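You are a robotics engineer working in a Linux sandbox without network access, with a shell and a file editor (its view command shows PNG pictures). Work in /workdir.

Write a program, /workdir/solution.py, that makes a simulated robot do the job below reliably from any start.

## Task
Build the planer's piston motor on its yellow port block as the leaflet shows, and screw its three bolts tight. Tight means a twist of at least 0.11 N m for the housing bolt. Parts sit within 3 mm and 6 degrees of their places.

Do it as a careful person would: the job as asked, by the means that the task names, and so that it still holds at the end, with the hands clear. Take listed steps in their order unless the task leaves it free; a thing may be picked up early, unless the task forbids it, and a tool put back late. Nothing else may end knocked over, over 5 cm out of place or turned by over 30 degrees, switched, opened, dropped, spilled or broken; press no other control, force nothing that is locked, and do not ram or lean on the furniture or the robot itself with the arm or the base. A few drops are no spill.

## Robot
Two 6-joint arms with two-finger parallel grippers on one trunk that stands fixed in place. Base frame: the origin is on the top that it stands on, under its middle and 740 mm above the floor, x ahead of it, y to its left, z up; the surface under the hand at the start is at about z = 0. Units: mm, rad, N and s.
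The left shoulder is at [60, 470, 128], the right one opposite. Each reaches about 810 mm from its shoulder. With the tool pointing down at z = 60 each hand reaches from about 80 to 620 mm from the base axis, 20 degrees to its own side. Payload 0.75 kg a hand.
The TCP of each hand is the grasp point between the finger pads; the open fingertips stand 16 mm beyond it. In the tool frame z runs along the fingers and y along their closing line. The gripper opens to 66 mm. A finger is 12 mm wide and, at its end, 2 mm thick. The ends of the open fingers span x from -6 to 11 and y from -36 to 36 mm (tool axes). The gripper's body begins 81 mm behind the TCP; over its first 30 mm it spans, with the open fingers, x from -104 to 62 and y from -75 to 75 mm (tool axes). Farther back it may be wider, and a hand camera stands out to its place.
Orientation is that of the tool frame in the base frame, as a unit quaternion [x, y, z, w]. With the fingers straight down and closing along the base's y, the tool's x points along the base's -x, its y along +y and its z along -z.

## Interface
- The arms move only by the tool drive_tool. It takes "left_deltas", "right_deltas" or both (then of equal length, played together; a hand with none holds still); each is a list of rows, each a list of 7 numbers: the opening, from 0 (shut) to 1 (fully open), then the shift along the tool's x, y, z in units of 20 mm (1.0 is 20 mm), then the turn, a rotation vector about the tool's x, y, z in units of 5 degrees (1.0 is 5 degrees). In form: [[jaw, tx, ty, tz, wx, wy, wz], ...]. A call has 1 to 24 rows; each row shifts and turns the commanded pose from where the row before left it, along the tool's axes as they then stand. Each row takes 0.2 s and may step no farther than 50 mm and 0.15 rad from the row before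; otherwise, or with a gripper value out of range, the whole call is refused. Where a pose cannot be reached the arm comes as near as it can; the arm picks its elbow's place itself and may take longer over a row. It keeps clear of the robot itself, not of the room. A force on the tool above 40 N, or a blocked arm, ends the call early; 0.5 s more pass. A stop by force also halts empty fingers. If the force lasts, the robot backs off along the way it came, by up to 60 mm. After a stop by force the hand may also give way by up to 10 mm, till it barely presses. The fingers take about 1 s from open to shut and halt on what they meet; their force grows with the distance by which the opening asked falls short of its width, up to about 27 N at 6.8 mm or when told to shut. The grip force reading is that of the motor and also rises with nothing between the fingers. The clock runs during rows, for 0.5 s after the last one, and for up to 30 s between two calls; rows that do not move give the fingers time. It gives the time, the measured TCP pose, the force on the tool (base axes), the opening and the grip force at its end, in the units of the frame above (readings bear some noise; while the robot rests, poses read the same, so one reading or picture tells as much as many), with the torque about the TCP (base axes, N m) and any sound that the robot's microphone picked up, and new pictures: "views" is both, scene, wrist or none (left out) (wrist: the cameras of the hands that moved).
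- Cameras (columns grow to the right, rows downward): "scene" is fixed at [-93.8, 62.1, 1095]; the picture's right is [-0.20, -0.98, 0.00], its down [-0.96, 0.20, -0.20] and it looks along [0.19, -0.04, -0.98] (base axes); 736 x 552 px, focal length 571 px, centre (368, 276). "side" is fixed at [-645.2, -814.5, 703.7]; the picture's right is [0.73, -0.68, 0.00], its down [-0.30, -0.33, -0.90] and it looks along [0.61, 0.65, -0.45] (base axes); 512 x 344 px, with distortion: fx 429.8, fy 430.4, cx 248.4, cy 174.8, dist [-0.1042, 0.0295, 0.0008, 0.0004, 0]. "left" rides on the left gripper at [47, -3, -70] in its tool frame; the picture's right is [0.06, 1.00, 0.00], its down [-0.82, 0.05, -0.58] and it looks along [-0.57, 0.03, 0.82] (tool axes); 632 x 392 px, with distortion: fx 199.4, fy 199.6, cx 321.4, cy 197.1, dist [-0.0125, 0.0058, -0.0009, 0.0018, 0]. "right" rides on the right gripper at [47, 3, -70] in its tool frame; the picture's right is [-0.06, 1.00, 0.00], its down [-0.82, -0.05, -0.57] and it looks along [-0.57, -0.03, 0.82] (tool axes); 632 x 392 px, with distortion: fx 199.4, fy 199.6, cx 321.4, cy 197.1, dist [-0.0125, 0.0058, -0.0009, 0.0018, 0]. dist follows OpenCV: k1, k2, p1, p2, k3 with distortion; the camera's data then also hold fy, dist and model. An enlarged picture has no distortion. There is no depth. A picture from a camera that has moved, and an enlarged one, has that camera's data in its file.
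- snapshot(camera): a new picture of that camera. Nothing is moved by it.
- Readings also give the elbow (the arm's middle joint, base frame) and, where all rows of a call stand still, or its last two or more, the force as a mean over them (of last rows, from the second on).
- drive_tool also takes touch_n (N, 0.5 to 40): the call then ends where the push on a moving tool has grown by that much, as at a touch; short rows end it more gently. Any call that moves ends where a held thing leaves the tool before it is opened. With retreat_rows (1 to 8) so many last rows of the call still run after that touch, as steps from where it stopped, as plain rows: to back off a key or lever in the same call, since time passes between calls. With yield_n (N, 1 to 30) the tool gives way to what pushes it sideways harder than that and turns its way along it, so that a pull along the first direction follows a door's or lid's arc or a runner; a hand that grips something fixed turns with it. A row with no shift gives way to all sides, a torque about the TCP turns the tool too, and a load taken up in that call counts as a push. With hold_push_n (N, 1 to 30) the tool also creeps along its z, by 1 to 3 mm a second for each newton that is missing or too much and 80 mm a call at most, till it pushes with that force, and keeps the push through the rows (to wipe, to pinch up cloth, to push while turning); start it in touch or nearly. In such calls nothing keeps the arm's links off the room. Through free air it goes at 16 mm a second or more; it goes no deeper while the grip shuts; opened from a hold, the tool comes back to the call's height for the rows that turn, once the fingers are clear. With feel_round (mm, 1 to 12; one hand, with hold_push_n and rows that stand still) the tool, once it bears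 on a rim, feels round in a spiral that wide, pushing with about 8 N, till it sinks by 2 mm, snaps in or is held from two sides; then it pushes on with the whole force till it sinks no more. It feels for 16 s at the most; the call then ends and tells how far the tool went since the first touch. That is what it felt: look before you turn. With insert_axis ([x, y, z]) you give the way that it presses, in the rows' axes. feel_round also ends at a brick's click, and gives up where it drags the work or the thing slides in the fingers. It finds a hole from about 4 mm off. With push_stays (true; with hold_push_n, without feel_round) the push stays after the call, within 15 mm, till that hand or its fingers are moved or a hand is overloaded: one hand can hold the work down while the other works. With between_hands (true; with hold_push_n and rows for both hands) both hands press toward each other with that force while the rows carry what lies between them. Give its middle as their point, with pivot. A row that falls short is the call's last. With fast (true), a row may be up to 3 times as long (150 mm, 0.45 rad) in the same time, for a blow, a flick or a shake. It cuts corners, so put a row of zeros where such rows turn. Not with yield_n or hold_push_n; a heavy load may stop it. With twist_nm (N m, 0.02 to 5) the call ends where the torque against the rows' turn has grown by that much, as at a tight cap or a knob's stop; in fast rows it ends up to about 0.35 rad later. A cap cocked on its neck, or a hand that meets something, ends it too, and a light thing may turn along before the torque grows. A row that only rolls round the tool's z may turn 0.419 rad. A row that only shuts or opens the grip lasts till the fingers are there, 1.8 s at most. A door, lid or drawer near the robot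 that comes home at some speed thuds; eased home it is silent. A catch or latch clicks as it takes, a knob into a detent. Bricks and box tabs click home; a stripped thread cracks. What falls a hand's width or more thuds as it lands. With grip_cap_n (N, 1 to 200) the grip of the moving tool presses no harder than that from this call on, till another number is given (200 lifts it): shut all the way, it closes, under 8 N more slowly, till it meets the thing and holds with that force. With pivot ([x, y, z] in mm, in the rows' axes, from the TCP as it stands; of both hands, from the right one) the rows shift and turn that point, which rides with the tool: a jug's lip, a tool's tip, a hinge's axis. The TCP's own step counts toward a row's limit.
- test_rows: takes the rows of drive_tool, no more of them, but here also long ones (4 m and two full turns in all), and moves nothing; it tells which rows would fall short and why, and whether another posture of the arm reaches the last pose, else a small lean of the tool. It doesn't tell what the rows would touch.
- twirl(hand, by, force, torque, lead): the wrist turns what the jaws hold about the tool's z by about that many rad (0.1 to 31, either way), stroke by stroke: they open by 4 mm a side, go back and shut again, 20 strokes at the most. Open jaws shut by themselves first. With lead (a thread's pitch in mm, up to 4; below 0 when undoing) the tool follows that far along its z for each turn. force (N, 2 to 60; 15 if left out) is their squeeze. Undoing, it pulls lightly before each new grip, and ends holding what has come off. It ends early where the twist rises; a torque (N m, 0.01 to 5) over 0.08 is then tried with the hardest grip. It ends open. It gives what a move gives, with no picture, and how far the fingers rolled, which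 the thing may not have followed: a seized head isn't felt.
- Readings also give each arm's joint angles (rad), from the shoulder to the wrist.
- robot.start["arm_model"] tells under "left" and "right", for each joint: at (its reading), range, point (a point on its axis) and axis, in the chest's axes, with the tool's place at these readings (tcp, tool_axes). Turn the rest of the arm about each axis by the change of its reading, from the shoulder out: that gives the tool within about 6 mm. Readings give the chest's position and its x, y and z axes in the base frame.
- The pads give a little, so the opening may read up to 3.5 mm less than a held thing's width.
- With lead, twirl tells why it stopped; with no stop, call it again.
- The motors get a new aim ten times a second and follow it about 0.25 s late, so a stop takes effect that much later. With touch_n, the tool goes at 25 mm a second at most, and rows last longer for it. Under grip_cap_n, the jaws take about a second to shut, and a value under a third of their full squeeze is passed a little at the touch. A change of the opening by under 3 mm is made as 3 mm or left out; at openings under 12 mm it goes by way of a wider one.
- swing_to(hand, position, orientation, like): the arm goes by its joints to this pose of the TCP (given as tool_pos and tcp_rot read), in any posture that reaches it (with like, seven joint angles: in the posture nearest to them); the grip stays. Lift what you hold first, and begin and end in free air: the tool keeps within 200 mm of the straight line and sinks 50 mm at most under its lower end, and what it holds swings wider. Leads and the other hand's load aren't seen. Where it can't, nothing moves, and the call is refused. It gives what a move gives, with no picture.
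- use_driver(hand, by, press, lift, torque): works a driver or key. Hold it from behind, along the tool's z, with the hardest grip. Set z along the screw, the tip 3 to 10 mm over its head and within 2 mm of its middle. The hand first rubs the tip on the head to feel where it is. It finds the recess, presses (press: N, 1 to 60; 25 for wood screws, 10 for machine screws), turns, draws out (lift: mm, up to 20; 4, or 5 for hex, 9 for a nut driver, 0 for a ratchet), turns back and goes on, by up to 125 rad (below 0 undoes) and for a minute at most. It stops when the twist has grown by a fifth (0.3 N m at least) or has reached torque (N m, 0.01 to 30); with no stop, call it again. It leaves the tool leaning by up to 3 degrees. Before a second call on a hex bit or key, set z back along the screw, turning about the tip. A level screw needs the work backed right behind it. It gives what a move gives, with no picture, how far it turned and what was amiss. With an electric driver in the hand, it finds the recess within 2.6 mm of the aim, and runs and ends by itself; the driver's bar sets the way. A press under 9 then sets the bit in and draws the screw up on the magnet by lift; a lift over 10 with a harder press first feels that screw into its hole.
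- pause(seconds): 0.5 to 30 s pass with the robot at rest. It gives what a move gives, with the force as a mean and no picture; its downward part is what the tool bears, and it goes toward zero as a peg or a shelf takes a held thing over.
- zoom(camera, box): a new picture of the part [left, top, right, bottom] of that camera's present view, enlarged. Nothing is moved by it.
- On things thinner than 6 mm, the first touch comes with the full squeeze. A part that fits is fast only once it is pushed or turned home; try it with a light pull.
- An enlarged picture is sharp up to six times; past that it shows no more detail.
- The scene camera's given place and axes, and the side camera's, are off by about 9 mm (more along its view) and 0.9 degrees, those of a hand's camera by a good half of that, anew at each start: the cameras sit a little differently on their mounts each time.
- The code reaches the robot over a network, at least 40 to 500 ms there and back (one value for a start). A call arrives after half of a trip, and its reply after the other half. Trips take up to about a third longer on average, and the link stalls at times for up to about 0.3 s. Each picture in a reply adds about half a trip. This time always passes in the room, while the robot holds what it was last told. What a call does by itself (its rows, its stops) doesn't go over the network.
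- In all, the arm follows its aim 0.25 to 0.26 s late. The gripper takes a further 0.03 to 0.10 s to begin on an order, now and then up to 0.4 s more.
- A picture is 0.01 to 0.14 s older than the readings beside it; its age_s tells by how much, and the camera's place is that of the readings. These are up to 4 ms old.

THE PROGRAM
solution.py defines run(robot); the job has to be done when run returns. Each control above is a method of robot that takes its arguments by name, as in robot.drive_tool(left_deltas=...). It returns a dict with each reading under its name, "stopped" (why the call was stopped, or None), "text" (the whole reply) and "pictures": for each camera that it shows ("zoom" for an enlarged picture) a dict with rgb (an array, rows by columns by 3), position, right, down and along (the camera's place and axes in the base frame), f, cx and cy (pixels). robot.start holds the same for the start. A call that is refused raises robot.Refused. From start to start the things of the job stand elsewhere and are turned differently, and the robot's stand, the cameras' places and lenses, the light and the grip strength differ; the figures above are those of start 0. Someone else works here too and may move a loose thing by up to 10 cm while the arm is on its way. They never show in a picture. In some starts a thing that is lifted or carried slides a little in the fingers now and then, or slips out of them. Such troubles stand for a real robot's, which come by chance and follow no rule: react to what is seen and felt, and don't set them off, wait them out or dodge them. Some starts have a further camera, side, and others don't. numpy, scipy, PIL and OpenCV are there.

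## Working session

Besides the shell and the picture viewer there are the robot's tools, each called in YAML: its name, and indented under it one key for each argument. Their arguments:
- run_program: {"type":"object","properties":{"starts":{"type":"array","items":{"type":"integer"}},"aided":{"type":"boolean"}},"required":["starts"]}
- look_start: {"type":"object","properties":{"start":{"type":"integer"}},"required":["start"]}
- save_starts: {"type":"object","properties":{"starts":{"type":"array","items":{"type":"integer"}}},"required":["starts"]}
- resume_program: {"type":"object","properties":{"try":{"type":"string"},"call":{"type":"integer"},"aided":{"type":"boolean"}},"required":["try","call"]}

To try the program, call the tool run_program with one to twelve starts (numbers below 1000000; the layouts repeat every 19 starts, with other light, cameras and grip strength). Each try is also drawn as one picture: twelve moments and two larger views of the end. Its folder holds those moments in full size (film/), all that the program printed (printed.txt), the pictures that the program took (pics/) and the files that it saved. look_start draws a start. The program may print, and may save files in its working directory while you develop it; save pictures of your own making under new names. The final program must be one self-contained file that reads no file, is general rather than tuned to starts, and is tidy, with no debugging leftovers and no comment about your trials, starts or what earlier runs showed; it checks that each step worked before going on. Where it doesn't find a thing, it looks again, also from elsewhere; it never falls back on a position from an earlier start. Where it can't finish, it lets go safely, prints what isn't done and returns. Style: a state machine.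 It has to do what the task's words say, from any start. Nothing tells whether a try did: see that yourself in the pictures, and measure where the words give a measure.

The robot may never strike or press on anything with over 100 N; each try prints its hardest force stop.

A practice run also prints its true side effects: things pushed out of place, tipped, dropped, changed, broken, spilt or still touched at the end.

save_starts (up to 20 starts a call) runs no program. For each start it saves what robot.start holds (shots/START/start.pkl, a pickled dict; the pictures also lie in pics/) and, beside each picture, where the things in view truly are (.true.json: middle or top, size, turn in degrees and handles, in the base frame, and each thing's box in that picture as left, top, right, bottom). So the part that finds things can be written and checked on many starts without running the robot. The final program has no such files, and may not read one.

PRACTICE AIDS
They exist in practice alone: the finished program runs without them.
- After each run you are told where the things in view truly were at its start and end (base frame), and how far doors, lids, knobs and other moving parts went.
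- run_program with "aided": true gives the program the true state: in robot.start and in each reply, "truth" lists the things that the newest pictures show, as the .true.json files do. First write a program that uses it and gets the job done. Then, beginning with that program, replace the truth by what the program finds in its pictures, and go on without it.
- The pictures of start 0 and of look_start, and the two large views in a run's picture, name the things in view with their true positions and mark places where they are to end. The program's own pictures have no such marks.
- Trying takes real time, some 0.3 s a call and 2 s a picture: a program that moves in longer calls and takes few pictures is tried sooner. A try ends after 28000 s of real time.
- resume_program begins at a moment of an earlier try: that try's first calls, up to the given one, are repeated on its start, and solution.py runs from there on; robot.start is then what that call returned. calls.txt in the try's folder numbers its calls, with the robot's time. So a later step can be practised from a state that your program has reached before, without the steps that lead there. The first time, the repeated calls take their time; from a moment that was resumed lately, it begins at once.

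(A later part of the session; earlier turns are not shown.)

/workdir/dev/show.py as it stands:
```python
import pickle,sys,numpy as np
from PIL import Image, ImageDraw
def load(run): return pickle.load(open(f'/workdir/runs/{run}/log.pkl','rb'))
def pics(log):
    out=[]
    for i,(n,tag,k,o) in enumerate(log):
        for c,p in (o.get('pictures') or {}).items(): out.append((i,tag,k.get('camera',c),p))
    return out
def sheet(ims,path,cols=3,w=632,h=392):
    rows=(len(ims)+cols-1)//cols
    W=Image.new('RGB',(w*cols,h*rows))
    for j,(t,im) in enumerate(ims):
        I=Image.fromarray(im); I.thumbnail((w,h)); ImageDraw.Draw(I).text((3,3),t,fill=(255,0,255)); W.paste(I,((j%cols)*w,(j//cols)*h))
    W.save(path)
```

run_program:
  starts: [0]

```text
start 0: the program ran to its end; ended at 154 s after 142 calls; force stops 0; side effects: none; picture: runs/009_start0/film.png
truly, at the start (base frame, mm): valve plate middle [75.0, 145.0, 16.0], turned -70.0 degrees; cylinder barrel middle [175.0, 179.0, 24.0], turned -86.0 degrees; ball guide middle [295.0, 129.0, 7.0], turned -108.0 degrees; piston retainer middle [75.0, 235.0, 15.0], turned -90.0 degrees; motor piston middle [59.0, -169.0, 29.0], turned -90.0 degrees; motor piston middle [59.0, -215.0, 29.0], turned -90.0 degrees; motor piston middle [59.0, -261.0, 29.0], turned -90.0 degrees; motor piston middle [105.0, -169.0, 29.0], turned -90.0 degrees; motor piston middle [105.0, -215.0, 29.0], turned -90.0 degrees; motor piston middle [105.0, -261.0, 29.0], turned -90.0 degrees; motor piston middle [151.0, -169.0, 29.0], turned -90.0 degrees; motor piston middle [151.0, -215.0, 29.0], turned -90.0 degrees; motor piston middle [151.0, -261.0, 29.0], turned -90.0 degrees; drive shaft middle [250.0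, -166.0, 58.0], turned -90.0 degrees; thrust plate middle [75.0, 325.0, 16.0], turned -90.0 degrees; motor housing middle [210.0, 320.0, 49.0], turned -80.0 degrees
truly, at the end (base frame, mm): valve plate middle [75.0, 145.0, 16.0], turned -70.0 degrees; cylinder barrel middle [175.0, 179.0, 24.0], turned -86.0 degrees; ball guide middle [295.0, 129.0, 7.0], turned -108.0 degrees; piston retainer middle [75.0, 235.0, 15.0], turned -90.0 degrees; motor piston middle [59.0, -169.0, 29.0], turned -90.0 degrees; motor piston middle [59.0, -215.0, 29.0], turned -90.0 degrees; motor piston middle [59.0, -261.0, 29.0], turned -90.0 degrees; motor piston middle [105.0, -169.0, 29.0], turned -90.0 degrees; motor piston middle [105.0, -215.0, 29.0], turned -90.0 degrees; motor piston middle [105.0, -261.0, 29.0], turned -90.0 degrees; motor piston middle [151.0, -169.0, 29.0], turned -90.0 degrees; motor piston middle [151.0, -215.0, 29.0], turned -90.0 degrees; motor piston middle [151.0, -261.0, 29.0], turned -90.0 degrees; drive shaft middle [250.0, -166.0, 58.0], turned -90.0 degrees; thrust plate middle [75.0, 325.0, 16.0], turned -90.0 degrees; motor housing middle [210.0, 320.0, 49.0], turned -80.0 degrees
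calls 142 wall 70 cpu 1
```

```bash
cd /workdir && ls && ls src dev runs && wc -l src/*.py && cat build.sh && cat dev/harness.py && cat dev/lib.py
```

```text
__pycache__
build.sh
dev
pics
runs
shots
solution.py
src
start0
dev:
a1.py
a2.py
a3.py
a4.py
a5.py
a6.py
a7.py
a8.py
a9.py
b1.py
b2.py
b3.py
b4.py
b5.py
b6.py
b7.py
b8.py
base0.py
e1.py
e2.py
e3.py
e4.py
e5.py
e6.py
e7.py
harness.py
kin.py
lib.py
plot.py
scene0.npz
setup5.py
show.py
tri.pkl
xn.pkl

runs:
001_start0
003_start0
004_start0
004_start1
004_start2
005_start0
005_start1
005_start2
006_start0
006_start1
006_start10
006_start15
006_start18
006_start5
006_start6
007_start0
007_start1
008_start0
008_start1
008_start2
008_start3
008_start4
009_start0

src:
00_head.py
10_shapes.py
15_parts.py
20_vision.py
25_fingers.py
30_estimate.py
40_arm.py
50_sight.py
60_hands.py
   93 src/00_head.py
  134 src/10_shapes.py
   50 src/15_parts.py
  194 src/20_vision.py
   33 src/25_fingers.py
   79 src/30_estimate.py
  188 src/40_arm.py
  136 src/50_sight.py
   76 src/60_hands.py
  983 total
#!/bin/bash
# usage: build.sh [experiment.py]   (no argument: the final file)
cd /workdir
if [ -z "$1" ]; then cat src/*.py > solution.py; else cat src/*.py dev/harness.py "$@" > solution.py; fi
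python3 -m py_compile solution.py && wc -l solution.py


# ======================= DEV HARNESS
import pickle, time, os, sys, io, traceback
np.set_printoptions(linewidth=200, suppress=True, precision=2)
LOG=[]; FITS=[]; CALL=[0]; T0=time.time()
_note=open('notes.txt','a',buffering=1)
def note(*a): print('[%d]'%CALL[0],*a,file=_note)
class Rec:
    def __init__(s, robot): s.r=robot; s.start=robot.start; s.Refused=robot.Refused; s.tag=''; s.last=robot.start
    def __getattr__(s,n):
        f=getattr(s.r,n)
        def g(**k):
            CALL[0]+=1
            o=f(**k)
            for c,p in (o.get('pictures') or {}).items(): p['call']=CALL[0]
            r={a:b for a,b in o.items() if a not in('pictures',)}
            if n=='zoom': r['cam']={a:b for a,b in o['pictures']['zoom'].items() if a!='rgb'}
            else:
                s.last=o
                if n in('drive_tool','swing_to') and not o.get('stopped'): r.pop('text',None)
            if o.get('stopped') or n=='twirl': note(n,'STOPPED',o.get('stopped'),'|',o['text'][:300].replace('\n',' '))
            LOG.append((CALL[0],n,s.tag,k,r))
            return o
        return g
_vi=View.__init__
def _view_init(self,p): _vi(self,p); self.call=p.get('call',0)
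View.__init__=_view_init
_locate=locate
def locate(view,shape,prior,doubt,others=(),**k):
    t=time.process_time(); f=_locate(view,shape,prior,doubt,others,**k); d=twist_between(prior,f.T)
    R=prior[:3,:3]
    FITS.append(dict(call=view.call,shape=shape.name,prior=prior,doubt=doubt,others=[(s.name,T) for s,T in others],T=f.T,support=f.support,count=f.count,mask=cv2.imencode('.png',view.mask)[1]))
    note('   fit %-16s f%4d sup %.2f n %4d d'%(shape.name,view.f,f.support,f.count),d[:3]@R,np.degrees(d[3:]@R),'chi %.1f cpu %.2f'%(np.sqrt(d@np.linalg.solve(doubt,d)),time.process_time()-t))
    return f
class _P(pickle.Pickler):
    def persistent_id(s,o):
        if isinstance(o,Rec): return ('robot',0)
        if isinstance(o,Shape): return ('shape',o.name)
        if isinstance(o,type) and globals().get(o.__name__) is o: return ('class',o.__name__)
        if isinstance(o,np.ndarray) and o.ndim==3 and o.size>100000: return ('none',0)
def checkpoint(obj,name):
    with open('state_%04d_%s.pkl'%(CALL[0],name),'wb') as f: _P(f).dump(obj)
    dump()
def restore(path,robot):
    class U(pickle.Unpickler):
        def persistent_load(s,i):
            if i[0]=='robot': return robot
            if i[0]=='none': return None
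            if i[0]=='class': return globals()[i[1]]
            return [v for v in globals().values() if isinstance(v,Shape) and v.name==i[1]][0]
    CALL[0]=int(os.path.basename(path).split('_')[1])
    return U(open(path,'rb')).load()
def dump():
    pickle.dump((LOG,FITS),open('log.pkl','wb'))
def run(robot):
    cv2.setNumThreads(1)
    rob=Rec(robot)
    try: dev_main(rob)
    except Exception: traceback.print_exc(limit=-4,file=sys.stdout); note(traceback.format_exc())
    finally: dump(); print('calls',CALL[0],'wall %.0f cpu %.0f'%(time.time()-T0,time.process_time()))
_follow=Arm.follow
def follow(self,path,free=True):
    q0=self.joints; _follow(self,path,free); J=self.chain.forward(self.joints)[1]; e=self.joints-path[-1]
    note('  mv',self.name[0],'n',len(path),'dq',np.round(1000*(path[-1]-q0)).astype(int),'miss',np.round(1000*e,1),'mm',np.round(J[:3]@e,1),'sag',np.round(1000*self.sag).astype(int),'play',np.round(1000*self.play).astype(int),'' if free else 'contact')
Arm.follow=follow
START=int(os.getcwd().split('start')[-1].split('_')[0])
import glob,sys,pickle,json,os,time
sys.path.insert(0,'/workdir/dev')
for _f in sorted(glob.glob('/workdir/src/*.py')): exec(compile(open(_f).read(),_f,'exec'))
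from show import load,pics,sheet
from PIL import Image
np.set_printoptions(linewidth=200,suppress=True,precision=2)
SH={v.name:v for v in list(globals().values()) if isinstance(v,Shape)}
class Run:
    def __init__(s,name):
        s.dir=glob.glob('/workdir/runs/'+name)[0]; s.log,s.fits=pickle.load(open(s.dir+'/log.pkl','rb')); s.by={e[0]:e for e in s.log}
        z=s.zooms(); f=sorted(glob.glob(s.dir+'/pics/*_zoom.png'),key=lambda n:int(os.path.basename(n).split('_')[0])); s.files=dict(zip(z,f[-len(z):] if len(f)>len(z)+2 else f))
    def zooms(s): return [e[0] for e in s.log if e[1]=='zoom']
    def view(s,call):
        p=dict(s.by[call][4]['cam']); p['rgb']=np.array(Image.open(s.files[call]).convert('RGB')); v=View(p); v.call=call
        for f in s.fits:
            if f['call']==call: v.mask=cv2.imdecode(f['mask'],0); break
        return v
    def draw(s,call,k=1.5,prior=False,crop=None):
        v=s.view(call); im=cv2.resize(v.rgb,None,fx=k,fy=k,interpolation=cv2.INTER_CUBIC); t=str(call)
        for f in s.fits:
            if f['call']==call and f['shape'] in SH:
                oth=[(SH[n],T) for n,T in f['others'] if n in SH]
                if prior: overlay(v,SH[f['shape']],f['prior'],oth,k,(255,0,0),im)
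                overlay(v,SH[f['shape']],f['T'],oth,k,(0,255,0),im); t+=' %s %.2f'%(f['shape'].split()[-1],f['support'])
        return t,im
def overlay(view,shape,T,others=(),k=2,color=(0,255,0),im=None):
    if im is None: im=cv2.resize(view.rgb,None,fx=k,fy=k,interpolation=cv2.INTER_CUBIC)
    p,t=visible_edges(view,shape,T,others)
    for u,v in np.round((view.project(p)+.5)*k-.5).astype(int): im[v,u]=color
    return im
def crop_to(im,view,shape,T,k=2,pad=20):
    p,t=visible_edges(view,shape,T); q=(view.project(p)+.5)*k
    a=np.maximum(q.min(0)-pad,0).astype(int); b=(q.max(0)+pad).astype(int)
    return im[a[1]:b[1],a[0]:b[0]]
```

```bash
cd /workdir && cat src/00_head.py src/40_arm.py
```

```text
"""Builds the piston motor on its port block and tightens the three housing bolts.

Every part is found and followed by fitting a model of its edges to the pictures. The hands are
steered joint by joint, with the joints' friction allowed for, until the held part is seen to stand
over its place. Units: mm, rad and N; poses are 4 x 4 matrices.
"""
import cv2
import numpy as np
from scipy.spatial.transform import Rotation

DEG = np.pi / 180
UP = np.array([0.0, 0.0, 1.0])
OPENING = 66.0
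TIP = 18.15
SAG = np.array([0, 22, 4, 0, 0, 0]) / 1000
PLAY = np.array([3, 21, 9, 2, 3, 3]) / 1000
STIFFNESS = np.array([100, 240, 220, 30, 40, 10]) * 1000.0


# ---------------------------------------------------------------------------------------- poses

def pose(position=(0, 0, 0), rotation=None):
    T = np.eye(4)
    T[:3, 3] = position
    if rotation is not None:
        T[:3, :3] = rotation
    return T


def rot(vector):
    return cv2.Rodrigues(np.asarray(vector, float))[0]


def rotvec(R):
    return Rotation.from_matrix(R).as_rotvec()


def upright(x=0.0, y=0.0, z=0.0, yaw=0.0):
    return pose((x, y, z), rot(UP * yaw))


def raised(T, height):
    return pose(UP * height) @ T


def inv(T):
    return pose(-T[:3, :3].T @ T[:3, 3], T[:3, :3].T)


def apply(T, points):
    return np.asarray(points, float) @ T[:3, :3].T + T[:3, 3]


def moved(T, twist):
    """T shifted by twist[:3] and turned about its own origin by twist[3:], both in outer axes."""
    return pose(T[:3, 3] + twist[:3], rot(twist[3:]) @ T[:3, :3])


def twist_between(A, B):
    """The twist that takes pose A to pose B."""
    return np.r_[B[:3, 3] - A[:3, 3], rotvec(B[:3, :3] @ A[:3, :3].T)]


def spread(T, sigmas):
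    """The covariance, in outer axes, of a twist with these spreads along and about T's own axes."""
    axes = np.kron(np.eye(2), T[:3, :3])
    return axes @ np.diag(np.square(sigmas)) @ axes.T


def carried(lever):
    """The matrix that refers a twist to a point `lever` away from its origin."""
    matrix = np.eye(6)
    matrix[:3, 3:] = np.cross(np.eye(3), lever).T
    return matrix


def yaw_of(T):
    return np.arctan2(T[1, 0] - T[0, 1], T[0, 0] + T[1, 1])


def tilt_of(T):
    return np.arccos(np.clip(T[2, 2], -1, 1))


def wrap(angle, period=2 * np.pi):
    return (angle + period / 2) % period - period / 2


def ring(radius, count, phase=0.0):
    angles = phase + 2 * np.pi * np.arange(count) / count
    return np.c_[radius * np.cos(angles), radius * np.sin(angles)]




# ------------------------------------------------------------------------------------------ arms

JOINTS = [0, 1, 3, 4, 5, 6]
DOWN = np.diag([-1.0, 1.0, -1.0])


class Trouble(Exception):
    """A step did not go as it should."""


class Chain:
    """The kinematics of an arm's six joints in the base frame."""

    def __init__(self, start, side):
        model = start["arm_model"][side]
        chest = pose(start["chest position"], np.array(start["chest axes"]).T)
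        axes = np.array(model["axis"])[JOINTS] @ chest[:3, :3].T
        self.axes = axes / np.linalg.norm(axes, axis=1, keepdims=True)
        self.points = apply(chest, np.array(model["point"])[JOINTS])
        self.zero = np.array(model["at"])[JOINTS]
        self.tool = chest @ pose(model["tcp"], Rotation.from_matrix(np.array(model["tool_axes"]).T).as_matrix())

    def forward(self, joints):
        """The tool's pose and its twist for a unit turn of each joint."""
        T, axes, points = np.eye(4), [], []
        for axis, point, angle in zip(self.axes, self.points, joints - self.zero):
            axes.append(T[:3, :3] @ axis)
            points.append(apply(T, point))
            R = rot(axis * angle)
            T = T @ pose(point - R @ point, R)
        T = T @ self.tool
        return T, np.c_[np.cross(axes, T[:3, 3] - points), axes].T

    def inverse(self, target, joints):
        for _ in range(60):
            T, J = self.forward(joints)
            step = np.linalg.solve(J, twist_between(T, target))
            if np.abs(step).max() < 1e-6:
                return joints
            joints = joints + step * min(1.0, 0.2 / np.abs(step).max())
        raise Trouble("a pose is out of reach")


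class Arm:
    """An arm with its gripper and camera.

    `joints` are the joint readings and `offsets` what the true angles differ from them. Friction
    lets a joint rest within `play` of its aim plus `sag`; both are learnt while the arm moves.
    """

    def __init__(self, robot, side, estimate):
        self.robot, self.name, self.estimate = robot, side, estimate
        self.chain = Chain(robot.start, side)
        self.offsets = np.zeros(6)
        self.sag, self.play = SAG.copy(), PLAY.copy()
        self.joints = self.aim = np.array(robot.start[side + "_joint angles"])[JOINTS]
        self.jaw, self.load, self.grip = 1.0, None, None
        self.lens = View(robot.start["pictures"][side])
        self.mount = inv(self.chain.tool) @ self.lens.given
        estimate.reset(self, np.eye(6) * 0.035 ** 2)
        self.take_reading(robot.start)

    def nudge(self, step):
        self.offsets = self.offsets + step

    def tool(self):
        """Where the tool truly is."""
        return self.chain.forward(self.joints + self.offsets)[0]

    def as_camera(self):
        tool, J = self.chain.forward(self.joints + self.offsets)
        camera = tool @ self.mount
        return camera, carried(camera[:3, 3] - tool[:3, 3]) @ J

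    def take_reading(self, reply):
        """Merges the coarse joint readings with the finer reading of the tool's position."""
        coarse = np.array(reply[self.name + "_joint angles"])[JOINTS]
        T, J = self.chain.forward(coarse)
        gap = reply[self.name + "_tool_pos"] - T[:3, 3]
        joints = coarse + J[:3].T @ np.linalg.solve(J[:3] @ J[:3].T + np.eye(3) * 120.0 ** 2, gap)
        self.estimate.loosen(self, np.eye(6) * (0.0003 ** 2 + 0.008 ** 2 * ((joints - self.joints) ** 2).sum()))
        self.joints, self.width = joints, reply[self.name + "_grip_width"]
        self.force = np.array(reply[self.name + "_force"])

    def drive(self, aims, **options):
        """Plays a list of joint aims. Raises Trouble where the robot stops the move."""
        rows, here = [], self.chain.forward(self.aim)[0]
        for aim in aims:
            there = self.chain.forward(aim)[0]
            twist = twist_between(here, there)
            count = int(max(np.linalg.norm(twist[:3]) / 48, np.linalg.norm(twist[3:]) / 0.14)) + 1
            for _ in range(count):
                step = twist.reshape(2, 3) @ here[:3, :3] / count
                rows.append([self.jaw, *(step[0] / 20).tolist(), *(step[1] / (5 * DEG)).tolist()])
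                here = moved(here, twist / count)
        self.aim = aims[-1]
        for first in range(0, len(rows), 24):
            reply = self.robot.drive_tool(**{self.name + "_deltas": rows[first:first + 24]}, **options)
            self.take_reading(reply)
            if reply["stopped"]:
                self.aim = self.joints
                raise Trouble(reply["stopped"])

    def follow(self, path, free=True):
        """Leads the joints along a path of readings, then eases the aims so that nothing creeps on."""
        heading = np.sign(path[-1] - self.joints) * (np.abs(path[-1] - self.joints) > 2e-4)
        moving, aims, here = heading != 0, [], self.joints
        for joints in path:
            heading = np.where(moving & (np.abs(joints - here) > 2e-4), np.sign(joints - here), heading)
            if not aims:
                aims.append(np.where(moving, here - self.sag + 0.8 * heading * self.play, self.aim))
            aims.append(np.where(moving, joints - self.sag + heading * self.play, self.aim))
            here = joints
        self.drive(aims + [aims[-1]] * 2 + [aims[-1] - heading * self.play])
        if free:
            miss = (self.joints - path[-1]) * moving
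            play = np.clip(self.play - 0.25 * heading * miss, 0.5 * PLAY, 2 * PLAY)
            self.sag, self.play = self.sag + miss + heading * (play - self.play), play

    def joints_for(self, target):
        return self.chain.inverse(target, self.joints + self.offsets) - self.offsets

    def line(self, start, goal, pace):
        """A path of readings that takes the tool straight from `start` to `goal`, `pace` mm a row."""
        ends = [self.chain.forward(joints)[0][:3, 3] for joints in (start, goal)]
        count = int(max(np.linalg.norm(ends[1] - ends[0]) / pace, np.abs(goal - start).max() / 0.11)) + 1
        path = []
        for share in np.arange(1, count + 1) / count:
            joints = start + share * (goal - start)
            T = pose(ends[0] + share * (ends[1] - ends[0]), self.chain.forward(joints)[0][:3, :3])
            path.append(self.chain.inverse(T, joints))
        return path

    def move(self, *targets, pace=35.0, free=True):
        path = [self.joints]
        for target in targets:
            path += self.line(path[-1], self.chain.inverse(target, path[-1] + self.offsets) - self.offsets, pace)
        self.follow(path[1:], free)

    def trim(self, target, point, slack):
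        """Takes out a small error with as few joints as will do, since the large ones stick most.

        `slack` is what may remain: the shifts of `point` (in the tool frame), then the tool's turns.
        """
        tool, J = self.chain.forward(self.joints + self.offsets)
        scale = carried(tool[:3, :3] @ point) / np.array(slack)[:, None]
        error, J = scale @ twist_between(tool, target), scale @ J
        if np.abs(error).max() < 1:
            return True
        for joints in ([3, 4, 5], [0, 3, 4, 5], [2, 3, 4, 5], [1, 3, 4, 5], [0, 2, 3, 4, 5], list(range(6))):
            step = np.zeros(6)
            step[joints] = np.linalg.lstsq(J[:, joints], error, rcond=None)[0]
            if np.abs(error - J @ step).max() < 0.7:
                break
        self.follow([self.joints + step * (np.abs(J * step).max(axis=0) > 0.3)])
        return False

    def steer(self, target, point, slack):
        return any(self.trim(target, point, slack) for _ in range(7))

    def push(self, force):
        """Presses with a force (base axes) on what the tool touches."""
        J = self.chain.forward(self.joints + self.offsets)[1]
        give = J[:3].T @ force / STIFFNESS
        self.drive([self.joints - self.sag + give + np.clip(give / 0.004, -1, 1) * self.play] * 3)

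    def relax(self):
        self.drive([self.joints - self.sag])

    def settle(self, target):
        """Swings to a pose in free air, which leaves the robot's own aim known again."""
        aim = self.joints_for(target) - self.sag
        T = self.chain.forward(aim)[0]
        self.take_reading(self.robot.swing_to(
            hand=self.name, position=T[:3, 3].tolist(), like=np.insert(aim, 2, 0).tolist(),
            orientation=Rotation.from_matrix(T[:3, :3]).as_quat().tolist()))
        self.aim = aim

    def set_jaw(self, width, **options):
        self.jaw = float(np.clip(width / OPENING, 0, 1))
        self.drive([self.aim], **options)

    def pointing_down(self, point, turn=0.0):
        """The tool's pose at `point`, fingers down, with the wrist rolled by `turn` from its middle."""
        dx, dy = np.asarray(point)[:2] - self.chain.points[0, :2]
        return pose(point, rot(UP * (np.arctan2(dy, dx) + turn)) @ DOWN)
```

```bash
cd /workdir && cat src/10_shapes.py src/15_parts.py src/20_vision.py
```

```text
# --------------------------------------------------------------------------------------- shapes

def outline(discs, grow, spacing=1.0):
    """Evenly spaced points and outward normals on the convex hull of discs (x, y, radius)."""
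    normals = ring(1.0, 720, 0.001)
    owner = np.argmax(normals @ discs[:, :2].T + discs[:, 2], axis=1)
    rim = discs[owner, :2] + normals * (discs[owner, 2:] + grow)
    rim, normals = np.r_[rim, rim[:1]], np.r_[normals, normals[:1]]
    along = np.r_[0, np.cumsum(np.linalg.norm(np.diff(rim, axis=0), axis=1))]
    count = max(12, int(along[-1] / spacing))
    stations = (np.arange(count) + 0.5) * along[-1] / count
    both = np.array([np.interp(stations, along, column) for column in np.c_[rim, normals].T]).T
    return both[:, :2], both[:, 2:]


def radii_between(profile, z0, z1):
    """The radii of a profile [(radius, z), ...] at the two ends of a slab, or None outside it."""
    for (ra, za), (rb, zb) in zip(profile, profile[1:]):
        if za <= z0 and z1 <= zb and zb > za:
            return [ra + (rb - ra) * (z - za) / (zb - za) for z in (z0, z1)]
    return None


class Solid:
    """An upright solid with round holes.

    Its cross-section is the convex hull of `discs`, grown by the radius that `profile` gives for
    each height. `holes` is a list of (centres, profile). Profiles run from the bottom up; a third
    entry False in a profile's point marks an edge that is too faint to be looked for.
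    """

    def __init__(self, profile, holes=(), discs=((0, 0, 0),), spacing=1.0):
        self.discs = np.array(discs, float)
        self.profile = [point[:2] for point in profile]
        self.rims = [(self.discs, point[0], point[1], 1) for point in profile if point[2:] != (False,)]
        bores = []
        for centres, bore in holes:
            centres = np.array(centres, float).reshape(-1, 2)
            bores.append((centres, [point[:2] for point in bore]))
            self.rims += [(np.array([[x, y, 0]]), point[0], point[1], -1)
                          for point in bore if point[2:] != (False,) for x, y in centres]
        self.spacing, self.top = spacing, self.profile[-1][1]
        self.faces = ring(1.0, 48)
        self.support = (self.faces @ self.discs[:, :2].T + self.discs[:, 2]).max(axis=1)
        levels = sorted({z for _, z in self.profile} | {z for _, bore in bores for _, z in bore})
        self.slabs = []
        for z0, z1 in zip(levels, levels[1:]):
            outer = radii_between(self.profile, z0, z1)
            inner = [(centres, radii_between(bore, z0, z1)) for centres, bore in bores]
            if outer is not None:
                self.slabs.append((z0, z1, outer, [hole for hole in inner if hole[1] is not None]))

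    def edges(self):
        """Points on the solid's rims, with the rims' directions there."""
        points, tangents = [np.zeros((0, 3))], [np.zeros((0, 3))]
        for discs, grow, z, _ in self.rims:
            rim, normals = outline(discs, grow, self.spacing)
            points.append(np.c_[rim, np.full(len(rim), z)])
            tangents.append(np.c_[-normals[:, 1], normals[:, 0], np.zeros(len(rim))])
        return np.vstack(points), np.vstack(tangents)

    def limbs(self, eye):
        """Points on the lines where a round solid's sides turn away from the eye."""
        points, tangents = [np.zeros((0, 3))], [np.zeros((0, 3))]
        centre = self.discs[0, :2]
        offset = eye[:2] - centre
        reach, bearing = np.hypot(*offset), np.arctan2(offset[1], offset[0])
        for (ra, za), (rb, zb) in zip(self.profile, self.profile[1:]):
            if len(self.discs) == 1 and ra == rb and zb - za > 2.5 and reach > 1.2 * ra:
                heights = np.arange(za + 0.5, zb - 0.4, self.spacing)
                for angle in bearing + np.arccos(ra / reach) * np.array([-1, 1]):
                    points.append(np.c_[np.tile(centre + ring(ra, 1, angle)[0], (len(heights), 1)), heights])
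                    tangents.append(np.tile(UP, (len(heights), 1)))
        return np.vstack(points), np.vstack(tangents)

    def gaps(self, points):
        """How far points lie outside the solid's widest outline."""
        return (points[:, :2] @ self.faces.T - self.support).max(axis=1) - max(radius for radius, _ in self.profile)

    def hides(self, points, eye, slack):
        """Which points the solid hides from the eye; it counts as thinner all round by `slack`."""
        hidden = np.zeros(len(points), bool)
        rays = eye - points
        rise = np.where(np.abs(rays[:, 2]) < 1e-6, 1e-6, rays[:, 2])
        for z0, z1, outer, holes in self.slabs:
            t = np.clip((np.array([[z0 + 0.02], [z1 - 0.02]]) - points[:, 2]) / rise, 0, 1)
            index = np.flatnonzero((t[0] != t[1]) & ~hidden)
            ends = points[index] + t[:, index, None] * rays[index]
            share = (ends[..., 2] - z0) / (z1 - z0)
            crossed = self._crosses(ends[..., :2], outer[0] + (outer[1] - outer[0]) * share - slack)
            for centres, (ra, rb) in holes:
                gaps = np.linalg.norm(ends[:, :, None, :2] - centres, axis=3)
                crossed &= ~(gaps < (ra + (rb - ra) * share + slack)[..., None]).all(axis=0).any(axis=1)
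            hidden[index[crossed]] = True
        return hidden

    def _crosses(self, ends, radii):
        if len(self.discs) == 1:
            a, step = ends[0] - self.discs[0, :2], ends[1] - ends[0]
            s = np.clip(-(a * step).sum(axis=1) / ((step ** 2).sum(axis=1) + 1e-9), 0, 1)
            return np.any([np.linalg.norm(a + u[:, None] * step, axis=1) < radii[0] + u * (radii[1] - radii[0])
                           for u in (s, 0 * s, 0 * s + 1)], axis=0)
        a, b = ends @ self.faces.T - self.support - radii[..., None]
        s = a / np.where(a == b, 1e-9, a - b)
        enter = np.where(a > 0, np.where(b > 0, 2, s), 0).max(axis=1)
        leave = np.where((b > 0) & (a <= 0), s, 1).min(axis=1)
        return enter < leave


class Shape:
    """A rigid thing made of solids. It looks the same after a turn by `period` about its z.

    `arcs` lists further edges around its axis as (radius, z, first angle, last angle).
    """

    def __init__(self, name, solids, period=0.0, arcs=()):
        self.name, self.solids, self.period = name, solids, period
        edges = [solid.edges() for solid in solids]
        for radius, z, first, last in arcs:
            angles = np.arange(first, last, 1 / radius)
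            cos, sin = np.cos(angles), np.sin(angles)
            edges.append((np.c_[radius * cos, radius * sin, 0 * cos + z], np.c_[-sin, cos, 0 * cos]))
        self.points, self.tangents = map(np.vstack, zip(*edges))
        self.height = max(solid.top for solid in solids)
        self.radius = np.hypot(*self.points[:, :2].T).max()

    def contours(self, eye):
        parts = [(self.points, self.tangents)] + [solid.limbs(eye) for solid in self.solids]
        return map(np.vstack, zip(*parts))

    def hides(self, points, eye, slack):
        return np.any([solid.hides(points, eye, slack) for solid in self.solids], axis=0)


AXIS = (0, 0)
LUGS = ring(47, 3)
BORES = ring(21.5, 9)
FLANGE = [(x, y, 10) for x, y in LUGS] + [(0, 0, 39)]
WASHERS = [(x, y) for x in (-63, 63) for y in (-73, 73)]
PINS = [(-24, 0), (24, 0)]
BLOCK = Shape("port block", [
    Solid([(0, 0), (0, 8)], discs=[(x, y, 8) for x in (-67, 67) for y in (-77, 77)], spacing=2),
    *[Solid([(6.7, 8, False), (6.7, 9)], discs=[(x, y, 0)]) for x, y in WASHERS],
    Solid([(0, 8), (0, 42)], [(LUGS, [(4.2, 20, False), (4.2, 39.5), (6.5, 42)])], FLANGE),
    Solid([(32.5, 42, False), (32.5, 44), (31.5, 45)]),
    Solid([(10, 45), (10, 53), (8, 55)], [(AXIS, [(5, 45), (5, 53.5), (6.5, 55)])]),
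    *[Solid([(2, 45), (2, 49, False)], discs=[(x, y, 0)], spacing=0.7) for x, y in PINS],
], 2 * np.pi)
VALVE = Shape("valve plate", [Solid([(29.5, 0), (29.5, 5)], [
    (AXIS, [(10.5, 0), (10.5, 3.8), (11.7, 5)]), (PINS, [(2.8, 0), (2.8, 3.8), (4, 5)])])], np.pi,
    [(radius, 5, (middle - 45) * DEG, (middle + 45) * DEG) for radius in (18.7, 24.3) for middle in (90, 270)])
BARREL = Shape("cylinder barrel", [
    Solid([(30, 0), (30, 40)], [(BORES, [(6.4, 5, False), (6.4, 39.2), (7.2, 40)])]),
    Solid([(10, 40), (10, 47), (9, 48)], [(AXIS, [(7.5, 40, False), (7.5, 47), (8.3, 48)])])], 40 * DEG)
GUIDE = Shape("ball guide", [Solid([(14.5, 0), (14.5, 7), (12, 7), (12, 13), (11.2, 14)],
                                   [(AXIS, [(10.5, 0), (10.5, 14)])], spacing=0.6)])
RETAINER = Shape("piston retainer", [Solid([(30, 0), (30, 4)], [
    (AXIS, [(12.5, 0), (12.5, 4)]), (BORES, [(6.6, 0), (6.6, 4)])])], 40 * DEG)
PISTON = Shape("piston", [Solid([(6, 0), (6, 37), (4, 38, False), (4, 42, False), (7, 42), (7, 49)], spacing=0.5)])
SHAFT = Shape("drive shaft", [Solid([(7.5, 0), (7.5, 55), (9.5, 55), (9.5, 65), (8, 66), (8, 105.5), (6.5, 107)], spacing=0.6)])
THRUST = Shape("thrust plate", [Solid([(29.5, 0), (29.5, 5)], [(AXIS, [(10, 0), (10, 3.8), (11.2, 5)])])])
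HOUSING = Shape("motor housing", [
    Solid([(38, 0), (38, 74, False)]),
    *[Solid([(9, 0), (9, 74, False)], discs=[(x, y, 0)]) for x, y in LUGS],
    Solid([(0, 74), (0, 82)], [(LUGS, [(4.5, 74, False), (4.5, 80.5), (6, 82)])], FLANGE),
    Solid([(15, 82), (15, 98)], [(AXIS, [(8.8, 82, False), (8.8, 98)])])], 120 * DEG)
BOLT = Shape("housing bolt", [
    Solid([(4, 0), (4, 92, False), (8.5, 92), (8.5, 93.5)], spacing=0.6),
    Solid([(0, 93.5), (0, 101)], discs=[(x, y, 0) for x, y in ring(7.5, 6)], spacing=0.6)], 60 * DEG)


TRAY_HOLES = [(x, y) for x in (-46, 0, 46) for y in (-46, 0, 46)]
TRAY = Shape("piston tray", [
    Solid([(0, 0, False), (0, 3)], discs=[(x, y, 6) for x in (-57.5, 57.5) for y in (-80, 80)], spacing=2),
    Solid([(0, 3, False), (0, 19.5)], [(TRAY_HOLES, [(7, 4, False), (7, 19.5)])],
          [(x, y, 4) for x in (-59.5, 59.5) for y in (-59.5, 59.5)], spacing=1.5)], np.pi)
SHAFT_HOLE = (0, 69)
BOLT_HOLES = [(0, 23), (0, -23), (0, -69)]
STAND = Shape("bolt stand", [
    Solid([(0, 0, False), (0, 3)], discs=[(x, y, 6) for x in (-12.5, 12.5) for y in (-99.5, 99.5)], spacing=1.5),
    Solid([(0, 3, False), (0, 32)], [(SHAFT_HOLE, [(8.5, 4, False), (8.5, 32)]), (BOLT_HOLES, [(5.5, 4, False), (5.5, 32)])],
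          [(x, y, 4) for x in (-14, 14) for y in (-82, 82)], spacing=1.5)], 2 * np.pi)
RAIL_TOP = 13.0
DISCS = {BARREL: 40, RETAINER: 4, VALVE: 5, THRUST: 5}
# --------------------------------------------------------------------------------------- vision

class View:
    """A picture without distortion. `mask` marks the pixels that the fingers cover."""

    def __init__(self, picture):
        self.rgb = picture["rgb"]
        self.f = picture["f"]
        self.centre = np.array([picture["cx"], picture["cy"]]) - 0.5
        axes = np.array([picture["right"], picture["down"], picture["along"]], float).T
        self.given = pose(picture["position"], Rotation.from_matrix(axes).as_matrix())
        self.image = cv2.GaussianBlur(32 * np.sqrt(self.rgb.astype(np.float32) + 16), (0, 0), 0.8)
        self.mask = np.zeros(self.rgb.shape[:2], np.uint8)

    def project(self, points):
        """Pixels of points given in the camera's frame."""
        return self.f * points[..., :2] / np.maximum(points[..., 2:], 1.0) + self.centre

    def shows(self, pixels, border=3):
        height, width = self.mask.shape
        u, v = np.round(pixels).astype(int).T
        inside = (u >= border) & (u < width - border) & (v >= border) & (v < height - border)
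        inside[inside] = self.mask[v[inside], u[inside]] == 0
        return inside

    def sample(self, image, pixels):
        u, v = (np.ascontiguousarray(pixels[..., i], np.float32) for i in (0, 1))
        return cv2.remap(image, u, v, cv2.INTER_LINEAR, borderMode=cv2.BORDER_REPLICATE)

    def normals(self, points, tangents):
        """Pixels of edge points, and the edges' normals in the picture."""
        pixels = self.project(points)
        step = self.project(points + 0.01 * tangents) - pixels
        step /= np.linalg.norm(step, axis=1, keepdims=True) + 1e-12
        return pixels, np.c_[step[:, 1], -step[:, 0]]

    def crossings(self, pixels, normals, reach):
        """Offsets and strengths (0 to 1) of the picture's edges that cross the given normals."""
        offsets = np.arange(-reach - 2, reach + 3, dtype=float)
        along = np.c_[-normals[:, 1], normals[:, 0]]
        line = pixels[:, None] + offsets[:, None] * normals[:, None]
        left, middle, right = (self.sample(self.image, line + k * along[:, None]) for k in (-1.2, 0, 1.2))
        smooth = (left + middle + right) / 3
        slope = np.linalg.norm(smooth[:, 2:] - smooth[:, :-2], axis=2) / 2
        askew = np.linalg.norm(right - left, axis=2)[:, 2:-2] / 2.4
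        before, here, after = slope[:, :-2], slope[:, 1:-1], slope[:, 2:]
        peak = (here > before) & (here >= after)
        shift = np.where(peak, 0.5 * (before - after) / np.minimum(before - 2 * here + after, -1e-6), 0)
        clear = np.maximum(here - 1.5 * askew, 0)
        return offsets[2:-2] + shift, np.where(peak, clear ** 2 / (clear ** 2 + 12.0 ** 2), 0)


def visible_edges(view, shape, T, others=()):
    """The shape's edge points that the view shows, with their directions, in the camera's frame.

    T is its pose in that frame, and `others` lists the (shape, pose) of what may hide it.
    """
    points, tangents = shape.contours(inv(T)[:3, 3])
    points, tangents = apply(T, points), tangents @ T[:3, :3].T
    keep = np.flatnonzero((points[:, 2] > 10) & view.shows(view.project(points)))
    for (screen, place), slack in [(other, -1.0) for other in others] + [((shape, T), 0.12)]:
        back = inv(place)
        keep = keep[~screen.hides(apply(back, points[keep]), back[:3, 3], slack)]
    return points[keep], tangents[keep]


class Fit:
    """A pose in the camera's frame, how well the picture bears it out, and what it tells of it."""

    def __init__(self, T, support=0.0, count=0, information=np.zeros((6, 6))):
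        self.T, self.support, self.count, self.information = T, support, count, information


def pixel_jacobian(view, points, normals, origin):
    """How edge points move along their normals under a twist about `origin`."""
    scale = view.f / points[:, 2:]
    pull = scale * np.c_[normals, -(normals * points[:, :2]).sum(axis=1) / points[:, 2]]
    return np.c_[pull, np.cross(points - origin, pull)]


def fit_edges(view, shape, T, prior, doubt, others, blur):
    """Refines a pose T whose edges may be off by `blur` pixels. `doubt` is the prior's covariance."""
    stiffness = np.linalg.inv(doubt)
    for stage, sigma in enumerate([s for s in (8, 5, 3, 2, 1.4) if s <= blur] + [1.0, 0.8]):
        if stage % 2 == 0:
            points, tangents = visible_edges(view, shape, T, others)
            if len(points) < 12:
                return Fit(prior)
            local, local_tangents = apply(inv(T), points), tangents @ T[:3, :3]
        anchors, normals = view.normals(apply(T, local), local_tangents @ T[:3, :3].T)
        offsets, strengths = view.crossings(anchors, normals, int(2.5 * sigma + 2))
        for _ in range(6):
            points = apply(T, local)
            gaps = offsets - ((view.project(points) - anchors) * normals).sum(axis=1)[:, None]
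            votes = strengths * np.exp(-0.5 * (gaps / sigma) ** 2)
            total = votes.sum(axis=1)
            pulls = (votes * gaps).sum(axis=1) / (total + 1e-9)
            weights = total / (total + 0.25) / (6 * sigma ** 2)
            J = pixel_jacobian(view, points, normals, T[:3, 3])
            information = J.T @ (J * weights[:, None])
            T = moved(T, np.linalg.solve(information + stiffness,
                                         J.T @ (weights * pulls) + stiffness @ twist_between(T, prior)))
    return Fit(T, votes.max(axis=1).mean(), len(points), information)


def shift_search(view, points, tangents, reach):
    """The turn about the camera, by up to `reach` pixels, that lays edge points best on the picture's edges."""
    pixels, normals = view.normals(points, tangents)
    scale = min(1.0, 24 / reach)
    reach = int(np.ceil(reach * scale))
    field = edge_field(cv2.resize(view.image, None, fx=scale, fy=scale, interpolation=cv2.INTER_AREA))
    field = cv2.copyMakeBorder(field, *[reach + 1] * 4, cv2.BORDER_CONSTANT, value=0)
    u, v = np.round((pixels + 0.5) * scale - 0.5).astype(int).T + 1
    template = np.zeros((np.ptp(v) + 1, np.ptp(u) + 1, 2), np.float32)
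    np.add.at(template, (v - v.min(), u - u.min()), doubled(normals))
    window = field[v.min():v.max() + 2 * reach + 1, u.min():u.max() + 2 * reach + 1]
    shift = (np.array(cv2.minMaxLoc(cv2.matchTemplate(window, template, cv2.TM_CCORR))[3]) - reach) / scale
    middle = pixels.mean(axis=0) - view.centre
    a, b = (np.r_[p, view.f] / np.linalg.norm(np.r_[p, view.f]) for p in (middle, middle + shift))
    return rot(np.cross(a, b))


def locate(view, shape, prior, doubt, others=()):
    """Fits a shape that is expected at `prior`, searching as widely as the covariance `doubt` asks."""
    points, tangents = visible_edges(view, shape, prior, others)
    if len(points) < 12:
        return Fit(prior)
    J = pixel_jacobian(view, points, view.normals(points, tangents)[1], prior[:3, 3])
    blur = np.sqrt(((J @ doubt) * J).sum(axis=1).max())
    axis = prior[:3, 2]
    swing = min(2 * np.sqrt(axis @ doubt[3:, 3:] @ axis), shape.period / 2)
    count = int(swing * shape.radius / 3 + 0.5)
    fits = []
    for yaw in np.arange(-count, count + 1) * swing / (count + 0.5):
        T = prior @ upright(yaw=yaw)
        fits.append(fit_edges(view, shape, T, prior, doubt, others, min(blur + 1, 3)))
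        if blur > 3 and fits[-1].count:
            turn = shift_search(view, *visible_edges(view, shape, T, others), 2.5 * blur)
            T = pose(turn @ T[:3, 3], (turn if blur > 25 else np.eye(3)) @ T[:3, :3])
            fits.append(fit_edges(view, shape, T, prior, doubt, others, 2 + blur / 4))

    def merit(fit):
        twist = twist_between(prior, fit.T)
        return fit.support - 0.004 * twist @ np.linalg.solve(doubt, twist)
    return max(fits, key=merit)


def doubled(directions):
    """Directions as vectors at twice their angle, so that opposite ones are alike."""
    x, y = directions[..., 0], directions[..., 1]
    return np.stack([x * x - y * y, 2 * x * y], axis=-1)


def edge_field(image, soften=1.0):
    """Each pixel's edge direction as a doubled vector, of length near 1 on a clear edge."""
    slopes = np.stack([cv2.Sobel(image, cv2.CV_32F, 1, 0), cv2.Sobel(image, cv2.CV_32F, 0, 1)], axis=-1) / 8
    field = doubled(slopes).sum(axis=2) / ((slopes ** 2).sum(axis=(2, 3)) + 14.0 ** 2)[..., None]
    return cv2.GaussianBlur(field.astype(np.float32), (0, 0), soften)


def plan_search(view, camera, shape, floor, area, count):
    """The `count` places where an upright shape standing at height `floor` matches the picture best.

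    `area` is (x0, y0, x1, y1). Gives (score, pose) pairs, best first.
    """
    cell = np.clip(shape.radius / 28, 1.0, 2.5)
    sight = camera[:3, 3] - np.array([area[0] + area[2], area[1] + area[3], 2 * floor]) / 2
    margin = int(shape.radius / cell) + 2
    xs, ys = (area[i] + cell * np.arange(-margin, int((area[i + 2] - area[i]) / cell) + margin + 1) for i in (0, 1))
    grid = np.stack(np.meshgrid(xs, ys), axis=-1)
    heights, shown = shape.points[:, 2], ~shape.hides(shape.points, sight, 0.12)
    levels = [z for z in np.unique(heights) if shown[heights == z].mean() > 0.6]
    image = cv2.GaussianBlur(view.image, (0, 0), max(0.3, 0.4 * cell * view.f / np.linalg.norm(sight)))
    fields = {}
    for z in levels:
        pixels = view.project(apply(inv(camera), np.dstack([grid, np.full(grid.shape[:2], floor + z)])))
        seen = view.shows(pixels.reshape(-1, 2)).reshape(grid.shape[:2])
        fields[z] = edge_field(view.sample(image, pixels)) * seen[..., None]
    best, best_yaw = np.full((len(ys) - 2 * margin, len(xs) - 2 * margin), -1.0), 0.0
    for yaw in np.arange(0, shape.period + 1e-6, 2 * cell / shape.radius):
        R, score = rot(UP * yaw), 0
        for z in levels:
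            template = np.zeros((2 * margin + 1, 2 * margin + 1, 2), np.float32)
            u, v = np.round(shape.points[heights == z] @ R[:2].T / cell).astype(int).T + margin
            np.add.at(template, (v, u), -doubled(shape.tangents[heights == z] @ R.T))
            score = score + cv2.matchTemplate(fields[z], template, cv2.TM_CCORR) / np.isin(heights, levels).sum()
        best_yaw = np.where(score > best, yaw, best_yaw)
        best = np.maximum(best, score)
    places = []
    for _ in range(count):
        v, u = np.unravel_index(best.argmax(), best.shape)
        places.append((best[v, u], upright(xs[u + margin], ys[v + margin], floor, best_yaw[v, u])))
        cv2.circle(best, (int(u), int(v)), int(20 / cell), -1.0, -1)
    return places
```

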